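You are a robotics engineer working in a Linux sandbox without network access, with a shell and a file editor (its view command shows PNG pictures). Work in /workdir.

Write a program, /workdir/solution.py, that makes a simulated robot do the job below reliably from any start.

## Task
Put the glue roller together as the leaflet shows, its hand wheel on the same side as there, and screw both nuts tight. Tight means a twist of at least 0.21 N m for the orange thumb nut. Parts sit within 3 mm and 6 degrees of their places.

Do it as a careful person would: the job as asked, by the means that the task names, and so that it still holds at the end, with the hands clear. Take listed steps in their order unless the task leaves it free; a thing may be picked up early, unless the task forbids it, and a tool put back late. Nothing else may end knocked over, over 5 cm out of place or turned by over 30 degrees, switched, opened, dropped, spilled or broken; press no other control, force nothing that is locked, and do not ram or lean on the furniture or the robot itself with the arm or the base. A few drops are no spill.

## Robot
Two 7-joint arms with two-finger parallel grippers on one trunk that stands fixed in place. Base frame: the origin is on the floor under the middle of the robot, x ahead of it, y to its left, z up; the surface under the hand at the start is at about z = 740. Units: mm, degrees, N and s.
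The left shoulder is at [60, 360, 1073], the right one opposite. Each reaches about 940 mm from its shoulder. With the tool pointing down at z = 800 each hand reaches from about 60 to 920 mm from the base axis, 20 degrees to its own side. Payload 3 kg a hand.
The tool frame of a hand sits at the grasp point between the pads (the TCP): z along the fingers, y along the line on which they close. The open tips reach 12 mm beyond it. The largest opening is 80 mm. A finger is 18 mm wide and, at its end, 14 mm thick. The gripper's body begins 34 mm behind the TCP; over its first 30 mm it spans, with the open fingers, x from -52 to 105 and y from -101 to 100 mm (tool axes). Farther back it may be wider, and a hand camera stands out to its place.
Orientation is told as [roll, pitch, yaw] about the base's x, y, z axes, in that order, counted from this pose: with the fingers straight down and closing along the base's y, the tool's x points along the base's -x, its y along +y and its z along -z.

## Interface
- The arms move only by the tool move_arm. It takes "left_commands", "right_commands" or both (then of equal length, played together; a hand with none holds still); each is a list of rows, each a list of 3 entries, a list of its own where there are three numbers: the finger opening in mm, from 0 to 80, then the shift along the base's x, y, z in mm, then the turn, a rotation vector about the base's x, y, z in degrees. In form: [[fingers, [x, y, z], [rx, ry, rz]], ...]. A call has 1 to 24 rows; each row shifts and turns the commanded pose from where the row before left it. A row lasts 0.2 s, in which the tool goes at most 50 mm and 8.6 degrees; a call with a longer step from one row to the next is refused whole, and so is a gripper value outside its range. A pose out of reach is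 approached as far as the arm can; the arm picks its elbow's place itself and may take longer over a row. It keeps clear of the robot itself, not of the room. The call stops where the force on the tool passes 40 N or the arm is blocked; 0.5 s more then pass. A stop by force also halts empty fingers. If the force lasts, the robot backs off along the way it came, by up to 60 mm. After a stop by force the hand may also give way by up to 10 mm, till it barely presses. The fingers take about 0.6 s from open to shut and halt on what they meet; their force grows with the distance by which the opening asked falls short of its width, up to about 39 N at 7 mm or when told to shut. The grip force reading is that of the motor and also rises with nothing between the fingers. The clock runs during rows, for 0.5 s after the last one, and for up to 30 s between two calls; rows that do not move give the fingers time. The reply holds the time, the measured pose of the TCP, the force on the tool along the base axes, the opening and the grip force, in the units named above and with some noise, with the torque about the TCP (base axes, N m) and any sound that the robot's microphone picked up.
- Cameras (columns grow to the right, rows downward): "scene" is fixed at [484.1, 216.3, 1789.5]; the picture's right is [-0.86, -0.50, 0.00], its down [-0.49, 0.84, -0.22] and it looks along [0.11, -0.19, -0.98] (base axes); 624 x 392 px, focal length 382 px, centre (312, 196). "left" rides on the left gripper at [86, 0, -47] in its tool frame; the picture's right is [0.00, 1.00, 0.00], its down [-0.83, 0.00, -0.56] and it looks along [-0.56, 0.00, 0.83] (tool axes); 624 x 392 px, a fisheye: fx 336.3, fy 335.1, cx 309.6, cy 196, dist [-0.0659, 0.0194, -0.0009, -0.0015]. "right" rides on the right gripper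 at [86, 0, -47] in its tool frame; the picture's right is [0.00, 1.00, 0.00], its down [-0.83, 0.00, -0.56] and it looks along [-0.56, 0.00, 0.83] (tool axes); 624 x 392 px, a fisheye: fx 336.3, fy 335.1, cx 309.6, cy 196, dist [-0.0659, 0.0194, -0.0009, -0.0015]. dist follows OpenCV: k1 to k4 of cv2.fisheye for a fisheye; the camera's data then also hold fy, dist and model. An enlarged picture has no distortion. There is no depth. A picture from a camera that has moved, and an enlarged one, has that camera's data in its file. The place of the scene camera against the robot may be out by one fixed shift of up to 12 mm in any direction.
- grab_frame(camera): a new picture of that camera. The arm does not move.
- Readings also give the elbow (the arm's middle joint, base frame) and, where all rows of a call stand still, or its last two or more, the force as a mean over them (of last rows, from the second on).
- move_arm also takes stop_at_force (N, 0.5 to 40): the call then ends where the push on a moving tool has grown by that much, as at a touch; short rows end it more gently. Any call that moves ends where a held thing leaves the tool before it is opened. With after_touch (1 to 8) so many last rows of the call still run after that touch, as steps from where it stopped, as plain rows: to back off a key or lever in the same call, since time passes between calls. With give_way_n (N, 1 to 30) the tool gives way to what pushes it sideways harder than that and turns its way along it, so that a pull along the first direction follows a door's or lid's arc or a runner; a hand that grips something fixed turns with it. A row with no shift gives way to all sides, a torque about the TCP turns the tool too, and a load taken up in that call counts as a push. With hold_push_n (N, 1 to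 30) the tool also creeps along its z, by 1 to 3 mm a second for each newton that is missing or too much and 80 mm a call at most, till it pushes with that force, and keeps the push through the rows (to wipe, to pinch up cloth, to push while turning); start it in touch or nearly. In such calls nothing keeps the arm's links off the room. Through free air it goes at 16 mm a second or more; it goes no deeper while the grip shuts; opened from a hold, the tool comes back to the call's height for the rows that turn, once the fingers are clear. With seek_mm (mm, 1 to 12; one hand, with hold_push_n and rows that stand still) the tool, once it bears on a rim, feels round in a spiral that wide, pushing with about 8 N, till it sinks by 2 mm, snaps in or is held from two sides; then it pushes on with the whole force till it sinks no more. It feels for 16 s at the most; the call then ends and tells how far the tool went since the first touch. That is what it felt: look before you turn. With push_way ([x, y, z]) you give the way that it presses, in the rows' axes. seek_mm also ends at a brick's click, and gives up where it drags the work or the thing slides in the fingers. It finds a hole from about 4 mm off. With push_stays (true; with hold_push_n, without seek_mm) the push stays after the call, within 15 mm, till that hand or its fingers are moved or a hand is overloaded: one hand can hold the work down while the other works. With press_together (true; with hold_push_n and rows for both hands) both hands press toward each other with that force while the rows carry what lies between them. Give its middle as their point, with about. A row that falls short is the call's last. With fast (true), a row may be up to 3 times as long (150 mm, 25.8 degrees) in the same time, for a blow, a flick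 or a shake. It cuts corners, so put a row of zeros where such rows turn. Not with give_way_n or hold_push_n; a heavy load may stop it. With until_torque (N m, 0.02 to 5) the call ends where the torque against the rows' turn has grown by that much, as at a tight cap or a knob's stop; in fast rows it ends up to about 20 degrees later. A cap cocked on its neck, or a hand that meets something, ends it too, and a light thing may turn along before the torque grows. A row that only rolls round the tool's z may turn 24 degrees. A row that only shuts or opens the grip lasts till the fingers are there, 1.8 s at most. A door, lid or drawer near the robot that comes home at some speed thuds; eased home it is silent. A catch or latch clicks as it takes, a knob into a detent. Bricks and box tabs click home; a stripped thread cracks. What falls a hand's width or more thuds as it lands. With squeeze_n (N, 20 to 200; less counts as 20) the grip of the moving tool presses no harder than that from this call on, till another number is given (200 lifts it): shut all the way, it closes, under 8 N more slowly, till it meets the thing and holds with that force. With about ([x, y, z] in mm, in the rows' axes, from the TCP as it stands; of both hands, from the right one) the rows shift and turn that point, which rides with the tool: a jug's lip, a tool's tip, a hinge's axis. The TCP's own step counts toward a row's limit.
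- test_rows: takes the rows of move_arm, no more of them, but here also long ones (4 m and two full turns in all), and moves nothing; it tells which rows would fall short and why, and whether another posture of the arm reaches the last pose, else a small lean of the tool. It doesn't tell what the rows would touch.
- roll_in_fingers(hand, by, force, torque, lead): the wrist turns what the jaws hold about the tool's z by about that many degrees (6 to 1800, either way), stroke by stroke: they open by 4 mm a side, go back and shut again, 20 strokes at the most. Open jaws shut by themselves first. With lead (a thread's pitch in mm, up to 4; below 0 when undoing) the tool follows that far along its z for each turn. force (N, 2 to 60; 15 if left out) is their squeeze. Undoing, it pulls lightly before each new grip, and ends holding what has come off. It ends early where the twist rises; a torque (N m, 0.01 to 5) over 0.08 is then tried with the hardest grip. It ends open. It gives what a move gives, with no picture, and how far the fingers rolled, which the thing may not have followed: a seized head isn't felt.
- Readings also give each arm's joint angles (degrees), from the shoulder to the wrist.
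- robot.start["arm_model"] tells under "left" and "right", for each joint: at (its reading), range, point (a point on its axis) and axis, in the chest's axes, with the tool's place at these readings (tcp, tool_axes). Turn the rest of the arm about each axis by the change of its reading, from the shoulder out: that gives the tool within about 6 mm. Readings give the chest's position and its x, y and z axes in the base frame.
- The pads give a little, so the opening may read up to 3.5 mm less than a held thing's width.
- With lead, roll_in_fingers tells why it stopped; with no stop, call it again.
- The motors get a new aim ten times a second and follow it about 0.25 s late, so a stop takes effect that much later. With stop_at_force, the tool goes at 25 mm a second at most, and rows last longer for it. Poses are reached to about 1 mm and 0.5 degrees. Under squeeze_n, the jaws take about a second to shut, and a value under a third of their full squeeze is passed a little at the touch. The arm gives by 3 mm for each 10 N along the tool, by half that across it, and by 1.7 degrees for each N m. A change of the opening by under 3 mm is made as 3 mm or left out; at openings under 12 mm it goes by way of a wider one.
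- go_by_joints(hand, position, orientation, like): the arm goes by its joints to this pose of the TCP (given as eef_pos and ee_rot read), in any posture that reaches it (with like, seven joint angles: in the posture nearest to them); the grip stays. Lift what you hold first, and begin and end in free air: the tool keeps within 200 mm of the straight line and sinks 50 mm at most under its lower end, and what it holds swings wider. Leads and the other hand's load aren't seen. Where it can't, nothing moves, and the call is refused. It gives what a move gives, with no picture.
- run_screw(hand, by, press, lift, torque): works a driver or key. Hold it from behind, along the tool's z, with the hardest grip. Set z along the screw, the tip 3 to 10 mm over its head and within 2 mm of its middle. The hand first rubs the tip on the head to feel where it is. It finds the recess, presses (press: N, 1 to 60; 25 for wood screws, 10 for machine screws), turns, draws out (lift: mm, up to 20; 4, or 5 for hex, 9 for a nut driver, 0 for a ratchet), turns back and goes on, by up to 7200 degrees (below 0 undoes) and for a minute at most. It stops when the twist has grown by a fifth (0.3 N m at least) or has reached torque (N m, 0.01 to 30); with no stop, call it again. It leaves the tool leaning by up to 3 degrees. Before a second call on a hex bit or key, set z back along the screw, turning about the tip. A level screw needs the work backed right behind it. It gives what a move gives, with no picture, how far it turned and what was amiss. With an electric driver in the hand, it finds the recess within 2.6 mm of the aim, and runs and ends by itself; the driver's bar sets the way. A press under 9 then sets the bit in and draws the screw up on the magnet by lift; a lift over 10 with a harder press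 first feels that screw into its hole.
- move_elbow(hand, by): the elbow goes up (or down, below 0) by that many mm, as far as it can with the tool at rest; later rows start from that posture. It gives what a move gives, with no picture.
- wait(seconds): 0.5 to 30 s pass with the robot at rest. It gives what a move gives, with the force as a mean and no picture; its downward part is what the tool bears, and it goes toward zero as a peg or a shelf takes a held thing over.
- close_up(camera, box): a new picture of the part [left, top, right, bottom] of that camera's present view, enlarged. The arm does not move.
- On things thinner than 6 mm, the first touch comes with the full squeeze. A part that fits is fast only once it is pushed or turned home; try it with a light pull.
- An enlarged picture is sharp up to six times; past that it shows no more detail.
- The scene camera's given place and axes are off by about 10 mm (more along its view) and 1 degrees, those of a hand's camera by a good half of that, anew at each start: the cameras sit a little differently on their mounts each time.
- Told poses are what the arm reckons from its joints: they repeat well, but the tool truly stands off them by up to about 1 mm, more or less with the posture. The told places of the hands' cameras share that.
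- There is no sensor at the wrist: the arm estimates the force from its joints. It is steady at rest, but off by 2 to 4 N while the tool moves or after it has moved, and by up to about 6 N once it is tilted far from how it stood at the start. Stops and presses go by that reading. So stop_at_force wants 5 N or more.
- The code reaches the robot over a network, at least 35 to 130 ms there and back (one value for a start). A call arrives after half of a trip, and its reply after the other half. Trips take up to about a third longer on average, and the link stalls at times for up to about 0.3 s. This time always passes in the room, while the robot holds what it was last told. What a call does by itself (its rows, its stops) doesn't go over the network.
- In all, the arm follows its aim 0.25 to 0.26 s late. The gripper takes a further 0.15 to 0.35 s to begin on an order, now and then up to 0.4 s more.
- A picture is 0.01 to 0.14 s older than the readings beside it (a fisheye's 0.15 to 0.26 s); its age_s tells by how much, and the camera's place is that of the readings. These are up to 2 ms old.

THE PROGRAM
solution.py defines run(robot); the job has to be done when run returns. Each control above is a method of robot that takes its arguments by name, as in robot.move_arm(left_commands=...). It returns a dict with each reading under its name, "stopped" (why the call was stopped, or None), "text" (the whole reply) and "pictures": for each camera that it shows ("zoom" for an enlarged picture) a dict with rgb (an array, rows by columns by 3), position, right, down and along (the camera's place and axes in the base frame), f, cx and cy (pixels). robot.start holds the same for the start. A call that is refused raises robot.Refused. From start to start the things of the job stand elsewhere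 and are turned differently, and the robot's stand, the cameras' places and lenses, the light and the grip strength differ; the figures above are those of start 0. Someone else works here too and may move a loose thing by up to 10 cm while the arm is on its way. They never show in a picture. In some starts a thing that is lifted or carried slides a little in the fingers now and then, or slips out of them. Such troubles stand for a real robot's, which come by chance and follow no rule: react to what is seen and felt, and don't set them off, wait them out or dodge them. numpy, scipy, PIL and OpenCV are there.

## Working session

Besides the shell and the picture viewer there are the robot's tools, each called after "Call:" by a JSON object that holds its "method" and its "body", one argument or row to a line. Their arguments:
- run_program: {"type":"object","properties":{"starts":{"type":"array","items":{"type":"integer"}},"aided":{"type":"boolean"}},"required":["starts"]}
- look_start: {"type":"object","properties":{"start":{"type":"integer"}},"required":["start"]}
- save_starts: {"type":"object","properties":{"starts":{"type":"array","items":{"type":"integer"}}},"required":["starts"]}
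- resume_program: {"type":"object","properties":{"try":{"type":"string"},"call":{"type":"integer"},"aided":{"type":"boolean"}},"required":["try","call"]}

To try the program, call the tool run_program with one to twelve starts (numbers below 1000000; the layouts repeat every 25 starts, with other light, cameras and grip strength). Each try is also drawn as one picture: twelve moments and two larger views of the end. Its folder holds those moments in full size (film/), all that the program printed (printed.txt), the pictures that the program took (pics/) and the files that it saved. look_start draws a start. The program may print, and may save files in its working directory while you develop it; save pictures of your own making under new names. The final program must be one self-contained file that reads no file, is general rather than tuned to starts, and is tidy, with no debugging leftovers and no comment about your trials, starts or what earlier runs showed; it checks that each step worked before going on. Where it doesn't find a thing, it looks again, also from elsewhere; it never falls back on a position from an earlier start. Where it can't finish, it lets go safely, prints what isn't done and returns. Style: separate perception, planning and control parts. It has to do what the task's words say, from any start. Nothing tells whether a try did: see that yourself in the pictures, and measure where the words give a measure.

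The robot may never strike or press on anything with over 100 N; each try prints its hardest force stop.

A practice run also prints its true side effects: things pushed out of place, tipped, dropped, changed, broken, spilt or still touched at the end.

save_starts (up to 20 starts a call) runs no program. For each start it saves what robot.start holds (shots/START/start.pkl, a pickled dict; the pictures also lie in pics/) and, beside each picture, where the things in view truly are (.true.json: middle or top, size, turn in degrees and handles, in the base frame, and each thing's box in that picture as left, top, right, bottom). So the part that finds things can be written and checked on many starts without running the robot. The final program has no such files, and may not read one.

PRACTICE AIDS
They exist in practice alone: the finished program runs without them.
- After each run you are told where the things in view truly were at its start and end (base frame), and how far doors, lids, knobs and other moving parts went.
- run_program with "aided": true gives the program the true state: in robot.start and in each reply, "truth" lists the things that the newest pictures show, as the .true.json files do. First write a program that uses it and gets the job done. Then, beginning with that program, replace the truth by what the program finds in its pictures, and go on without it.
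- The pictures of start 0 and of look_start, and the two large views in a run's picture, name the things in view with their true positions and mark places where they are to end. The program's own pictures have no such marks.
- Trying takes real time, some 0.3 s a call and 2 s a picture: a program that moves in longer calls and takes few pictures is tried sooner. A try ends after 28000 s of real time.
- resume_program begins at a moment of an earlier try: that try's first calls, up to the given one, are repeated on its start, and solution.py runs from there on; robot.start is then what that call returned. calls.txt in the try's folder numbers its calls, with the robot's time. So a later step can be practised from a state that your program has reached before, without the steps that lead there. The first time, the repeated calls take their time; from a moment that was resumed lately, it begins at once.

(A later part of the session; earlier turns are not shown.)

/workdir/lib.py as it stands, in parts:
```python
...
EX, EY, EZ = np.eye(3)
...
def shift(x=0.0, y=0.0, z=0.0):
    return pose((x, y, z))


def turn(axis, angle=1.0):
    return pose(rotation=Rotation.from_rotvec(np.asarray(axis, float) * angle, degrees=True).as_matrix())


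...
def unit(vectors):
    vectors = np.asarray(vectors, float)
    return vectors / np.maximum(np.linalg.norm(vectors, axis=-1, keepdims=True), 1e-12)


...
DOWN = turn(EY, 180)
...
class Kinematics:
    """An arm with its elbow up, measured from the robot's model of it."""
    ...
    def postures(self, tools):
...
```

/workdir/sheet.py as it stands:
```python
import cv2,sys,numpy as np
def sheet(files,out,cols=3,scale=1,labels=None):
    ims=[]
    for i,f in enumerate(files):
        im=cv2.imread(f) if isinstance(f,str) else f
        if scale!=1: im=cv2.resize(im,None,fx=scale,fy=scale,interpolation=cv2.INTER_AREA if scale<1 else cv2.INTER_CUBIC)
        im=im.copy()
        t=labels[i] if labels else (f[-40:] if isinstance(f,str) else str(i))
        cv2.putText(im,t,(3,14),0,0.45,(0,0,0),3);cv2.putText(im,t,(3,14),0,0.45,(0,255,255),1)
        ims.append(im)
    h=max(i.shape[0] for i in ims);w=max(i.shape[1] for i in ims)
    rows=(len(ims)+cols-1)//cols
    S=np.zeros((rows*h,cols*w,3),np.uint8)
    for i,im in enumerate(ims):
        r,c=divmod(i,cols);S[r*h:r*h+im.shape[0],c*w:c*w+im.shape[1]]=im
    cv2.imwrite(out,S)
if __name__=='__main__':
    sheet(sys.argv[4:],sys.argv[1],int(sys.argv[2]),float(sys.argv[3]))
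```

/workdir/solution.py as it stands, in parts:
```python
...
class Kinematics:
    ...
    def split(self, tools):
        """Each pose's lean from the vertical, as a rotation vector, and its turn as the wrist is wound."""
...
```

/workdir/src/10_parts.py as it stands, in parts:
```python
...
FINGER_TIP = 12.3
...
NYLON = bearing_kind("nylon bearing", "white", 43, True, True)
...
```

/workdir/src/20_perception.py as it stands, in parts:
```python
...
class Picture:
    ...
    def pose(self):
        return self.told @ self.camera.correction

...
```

```bash
cd /workdir && cat > t2.py <<'EOF'
from dev import *
start=pickle.load(open('shots/9/start.pkl','rb'))
chest=pose(start["chest position"],np.array(start["chest axes"]).T)
k=Kinematics(start["arm_model"]["right"],chest)
part=np.array([989,-387,756.]);out=unit((part-k.shoulder)*(1,1,0))
print('shoulder',k.shoulder,'part: level distance',np.linalg.norm((part-k.shoulder)[:2]).round(),'straight',np.linalg.norm(part-k.shoulder).round())
for lean in (0,20,30,40,45,50,60):
    best=0
    for yaw in range(0,360,15):
        R=turn(np.cross(out,EZ),lean)@turn(EZ,yaw)@DOWN
        ds=np.arange(780,960,1.)
        T=np.array([pose(np.r_[(k.shoulder+d*out)[:2],760])@R@shift(z=-FINGER_TIP) for d in ds])
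        ok=np.isfinite(k.postures(T).cost)
        if ok.any(): best=max(best,ds[ok].max())
    print('lean',lean,'finger tips reach',best)
print('part radius',NYLON.shape.radius)
EOF
./py t2.py
```

```text
shoulder [  59.8 -359.8 1073. ] part: level distance 930.0 straight 982.0
lean 0 finger tips reach 793.0
lean 20 finger tips reach 856.0
lean 30 finger tips reach 878.0
lean 40 finger tips reach 0
lean 45 finger tips reach 0
lean 50 finger tips reach 842.0
lean 60 finger tips reach 886.0
part radius 29.637982387470306
```

```bash
cd /workdir && cat > t3.py <<'EOF'
import numpy as np
# true end states as reported; order: frame trough steel rubber bronze nylon cap bar bronze nylon cap bar feed nut nut
D={
714:"670 -14 804 -61;684 -5 765 119;692 -16 792 -61;685 -5 835 -61;650 58 783 119;650 58 813 119;721 -68 844 119;651 58 857 -61;721 -68 783 119;721 -68 813 -61;650 58 844 -61;721 -68 857 -61;634 -33 817 -61;668 68 869 0;738 -58 869 0",
715:"688 29 804 125;673 19 765 -56;666 29 792 124;674 18 835 -55;713 -40 783 -56;714 -41 813 125;714 -41 844 125;632 79 857 125;632 78 783 -56;632 78 813 -55;632 78 844 -55;714 -40 857 -55;721 52 817 125;615 67 869 0;697 -52 869 0",
716:"654 -12 804 -88;672 -12 765 92;672 -24 792 -88;672 -11 835 -87;669 61 783 92;675 -83 813 -88;675 -83 844 92;675 -83 857 93;675 -83 783 -88;668 61 813 -87;668 60 844 92;668 60 857 -88;614 -14 817 -88;689 61 869 0;695 -82 869 0",
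717:"666 30 804 -54;680 40 765 126;688 30 792 -54;681 40 835 -54;639 98 783 126;723 -18 813 126;723 -19 844 -54;722 -18 857 -55;723 -18 783 -54;639 99 813 -54;638 99 844 -55;638 98 857 -54;633 6 817 -54;739 -6 869 0;655 110 869 0",
718:"665 -70 804 6;663 -52 765 -173;676 -51 792 6;664 -52 835 6;591 -60 783 6;591 -60 813 -174;735 -44 844 -174;734 -44 857 6;734 -44 783 6;734 -44 813 -174;591 -60 844 7;591 -60 857 -174;669 -110 817 6;732 -24 869 0;589 -40 869 0",
719:"660 -23 804 -70;677 -17 765 110;682 -29 792 -70;677 -17 835 -70;653 51 783 110;701 -85 813 110;652 51 844 -70;653 51 857 110;701 -84 783 110;652 51 813 110;701 -85 844 -70;701 -84 857 -70;622 -36 817 -70;672 58 869 0;720 -78 869 0",
720:"652 -71 804 -91;671 -71 765 -92;670 -84 792 -91;671 -71 835 -91;672 0 783 89;669 -144 813 -91;669 -144 844 -91;672 0 857 -91;669 -144 783 89;672 1 813 -91;672 1 844 -91;669 -144 857 90;612 -70 817 -91;689 -144 869 0;692 0 869 0",
721:"676 -17 804 -66;692 -10 765 -67;697 -21 792 -66;692 -9 835 -66;664 56 783 114;721 -75 813 114;663 57 844 114;663 56 857 113;721 -75 783 -66;663 57 813 -66;721 -75 844 114;721 -75 857 113;639 -33 817 -67;740 -67 869 0;682 65 869 0",
722:"670 -50 804 -92;688 -51 765 88;688 -64 792 -92;688 -51 835 -92;687 -123 783 -91;687 -123 813 -92;686 -123 844 -92;691 21 857 -92;690 21 783 88;690 21 813 -92;690 21 844 88;686 -122 857 -91;630 -49 817 -92;707 -123 869 0;711 21 869 0",
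723:"659 -11 804 -77;676 -7 765 103;679 -19 792 -77;676 -6 835 -77;693 -77 783 103;693 -77 813 -77;693 -77 844 -77;659 64 857 103;659 64 783 -77;660 64 813 -77;659 64 844 103;692 -76 857 103;620 -20 817 -77;679 68 869 0;713 -72 869 0",
724:"673 19 804 -57;688 29 765 -57;696 19 792 -57;689 29 835 -57;728 -31 783 -57;728 -31 813 -57;728 -31 844 -57;649 89 857 123;650 90 783 -57;649 90 813 -57;649 90 844 123;727 -32 857 123;640 -2 817 -57;667 101 869 0;745 -20 869 0",
702:"677 20 804 104;660 15 765 -76;657 28 792 104;660 15 835 -76;642 86 783 104;678 -54 813 104;643 86 844 -76;678 -54 857 104;678 -54 783 -76;642 86 813 104;678 -54 844 104;643 85 857 -76;716 29 817 104;657 -59 869 0;622 81 869 0",
707:"685 18 804 132;671 7 765 -48;663 16 792 132;672 6 835 -48;720 -47 783 132;720 -47 813 -48;623 60 844 -48;623 59 857 -48;623 60 783 -48;623 60 813 -48;720 -47 844 -47;720 -47 857 132;714 45 817 132;704 -61 869 0;608 46 869 0",
710:"677 -6 804 -61;693 2 765 -62;700 -9 792 -61;693 3 835 -61;659 67 783 -61;728 -60 813 119;728 -60 844 119;658 66 857 118;728 -60 783 -61;659 66 813 119;659 67 844 119;727 -61 857 -61;642 -24 817 -62;677 76 869 0;746 -51 869 0",
711:"685 -24 804 -66;702 -16 765 114;707 -29 792 -66;702 -17 835 -66;731 -83 783 -66;731 -83 813 114;731 -83 844 -66;672 49 857 113;672 49 783 -66;673 49 813 -66;673 49 844 113;730 -82 857 114;649 -40 817 -66;749 -75 869 0;691 57 869 0",
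712:"672 -10 804 -64;688 -3 765 116;694 -14 792 -64;688 -2 835 -64;719 -67 783 -64;657 63 813 116;720 -67 844 116;657 63 857 -64;657 62 783 -64;720 -67 813 116;657 62 844 -64;719 -67 857 -65;636 -27 817 -64;675 72 869 0;738 -58 869 0",
713:"674 -3 804 -57;690 6 765 123;697 -4 792 -57;690 7 835 123;651 67 783 123;729 -54 813 -57;729 -54 844 123;729 -54 857 -57;729 -53 783 -57;650 68 813 -57;651 68 844 -57;650 67 857 -57;640 -24 817 -57;668 78 869 0;746 -43 869 0"}
S=[(0,0,765,180),(12.5,0,792,360),(0,0,835,180)]+[(72,0,z,180) for z in (783,813,844,857)]*2+[(0,-58,817,360),(72,20,869,1),(72,20,869,1)]
for n,t in D.items():
    a=np.array([r.split() for r in t.split(';')],float);f=a[0];c,s=np.cos(np.radians(f[3])),np.sin(np.radians(f[3]))
    loc=(a[1:,:2]-f[:2])@np.array([[c,-s],[s,c]])-(0,18);d=[];r=[]
    for (x,y),p,(X,Y,Z,m) in zip(loc,a[1:],S):
        d.append(np.linalg.norm([(abs(x) if X==72 else x)-X,y-Y,p[2]-Z]));r.append(abs((p[3]-f[3]+m/2)%m-m/2) if m>1 else 0)
    print(n,'worst mm %.1f'%max(d),'worst deg',max(r))
EOF
./py t3.py; cmp solution.py runs/054_start713/solution.py && echo 'solution.py is the version that was tried'; grep -nE "open\(|pickle|truth|import " solution.py; grep -n "#" solution.py | grep -v "====" 
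```

```text
714 worst mm 1.8 worst deg 0.0
715 worst mm 1.6 worst deg 1.0
716 worst mm 1.6 worst deg 1.0
717 worst mm 1.3 worst deg 1.0
718 worst mm 0.9 worst deg 1.0
719 worst mm 1.0 worst deg 0.0
720 worst mm 1.1 worst deg 1.0
721 worst mm 1.0 worst deg 1.0
722 worst mm 1.6 worst deg 1.0
723 worst mm 1.6 worst deg 0.0
724 worst mm 1.6 worst deg 0.0
702 worst mm 1.1 worst deg 0.0
707 worst mm 1.2 worst deg 1.0
710 worst mm 1.8 worst deg 1.0
711 worst mm 1.0 worst deg 1.0
712 worst mm 0.9 worst deg 1.0
713 worst mm 1.4 worst deg 0.0
solution.py is the version that was tried
3:import itertools
4:from dataclasses import dataclass, field, replace
5:from functools import cached_property, lru_cache, partial
7:import cv2
8:import numpy as np
9:from numpy.lib.stride_tricks import sliding_window_view
10:from scipy.linalg import block_diag
11:from scipy.optimize import least_squares
12:from scipy.spatial import ConvexHull
13:from scipy.spatial.distance import cdist
14:from scipy.spatial.transform import Rotation
1593:def ways_into_the_open(arm, thing, site):
1640:    moves = ways_into_the_open(nearest(arms, thing.centre), thing, site)
17:# Geometry: poses are 4 x 4 matrices, lengths are in mm and angles in degrees
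187:        # The small offset keeps edges of equal length from being rounded in different ways.
288:# The kit: shapes, where they may be gripped, and the leaflet's steps
556:# Perception: colour patches say where to look, fitted edges say what lies there and how
560:# Each colour is a polygon over log(red / green) and log(green / blue).
568:# Where the light is so bright that red nears its limit, the warm colours look paler.
1064:# Planning: reach, free room, routes and viewpoints
1237:        # The arm may start a little beyond the limits that plans keep to.
1294:# Planning: a grasp that suits both the place where a part lies and the place where it goes
1661:# Planning: sliding the frame to where both hands can work on it from straight above
1777:# Control: one arm's moves, grip and pictures
1908:# The bench: what is known to be where, and the looks that keep that true
2244:# Handling: taking a part, lining it up by sight, putting it in or down
2488:# The job
```

View /workdir/runs/054_start713/film.png

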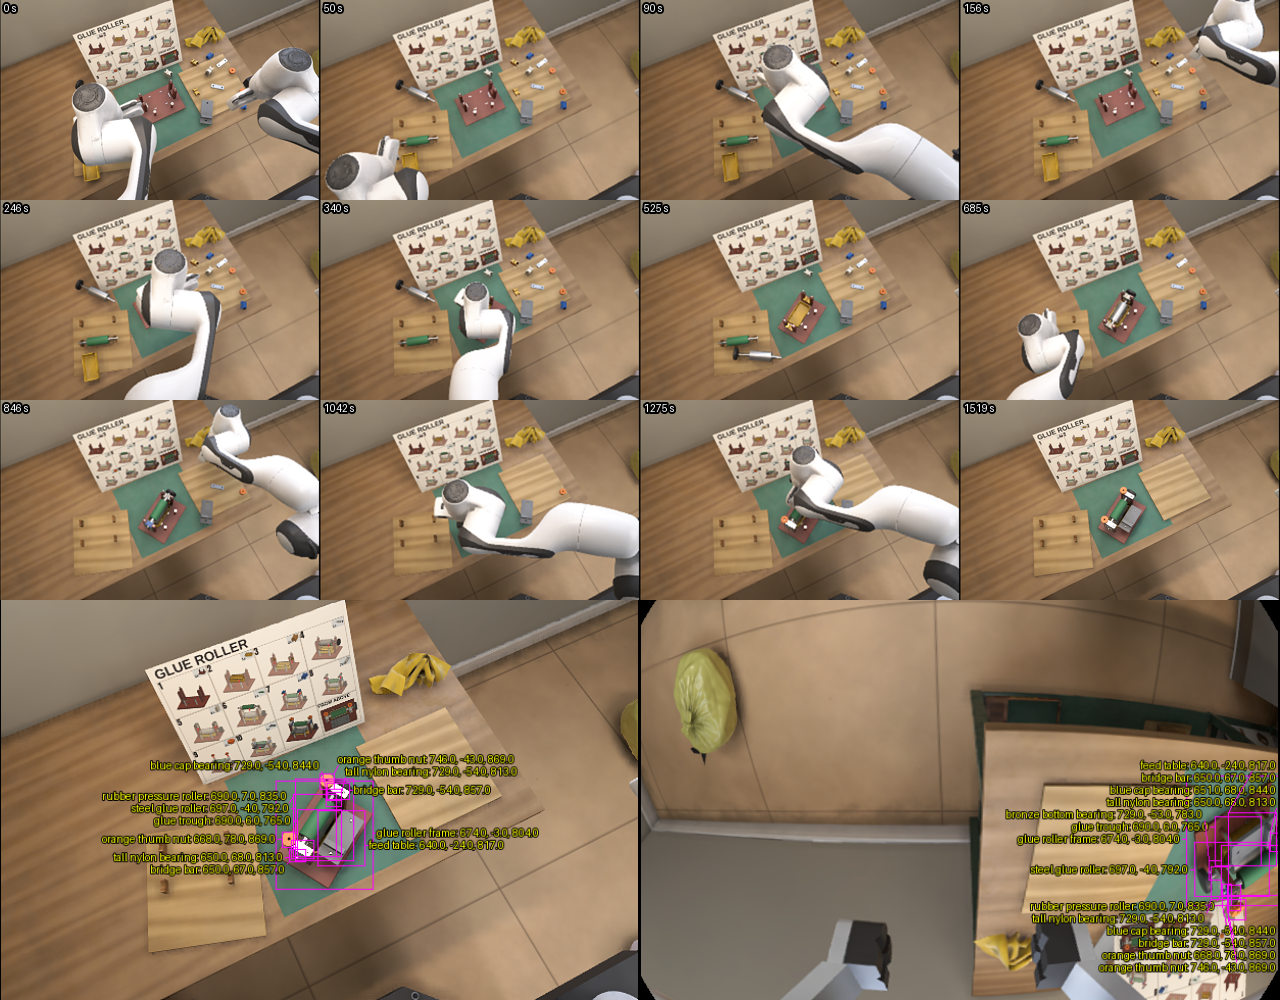

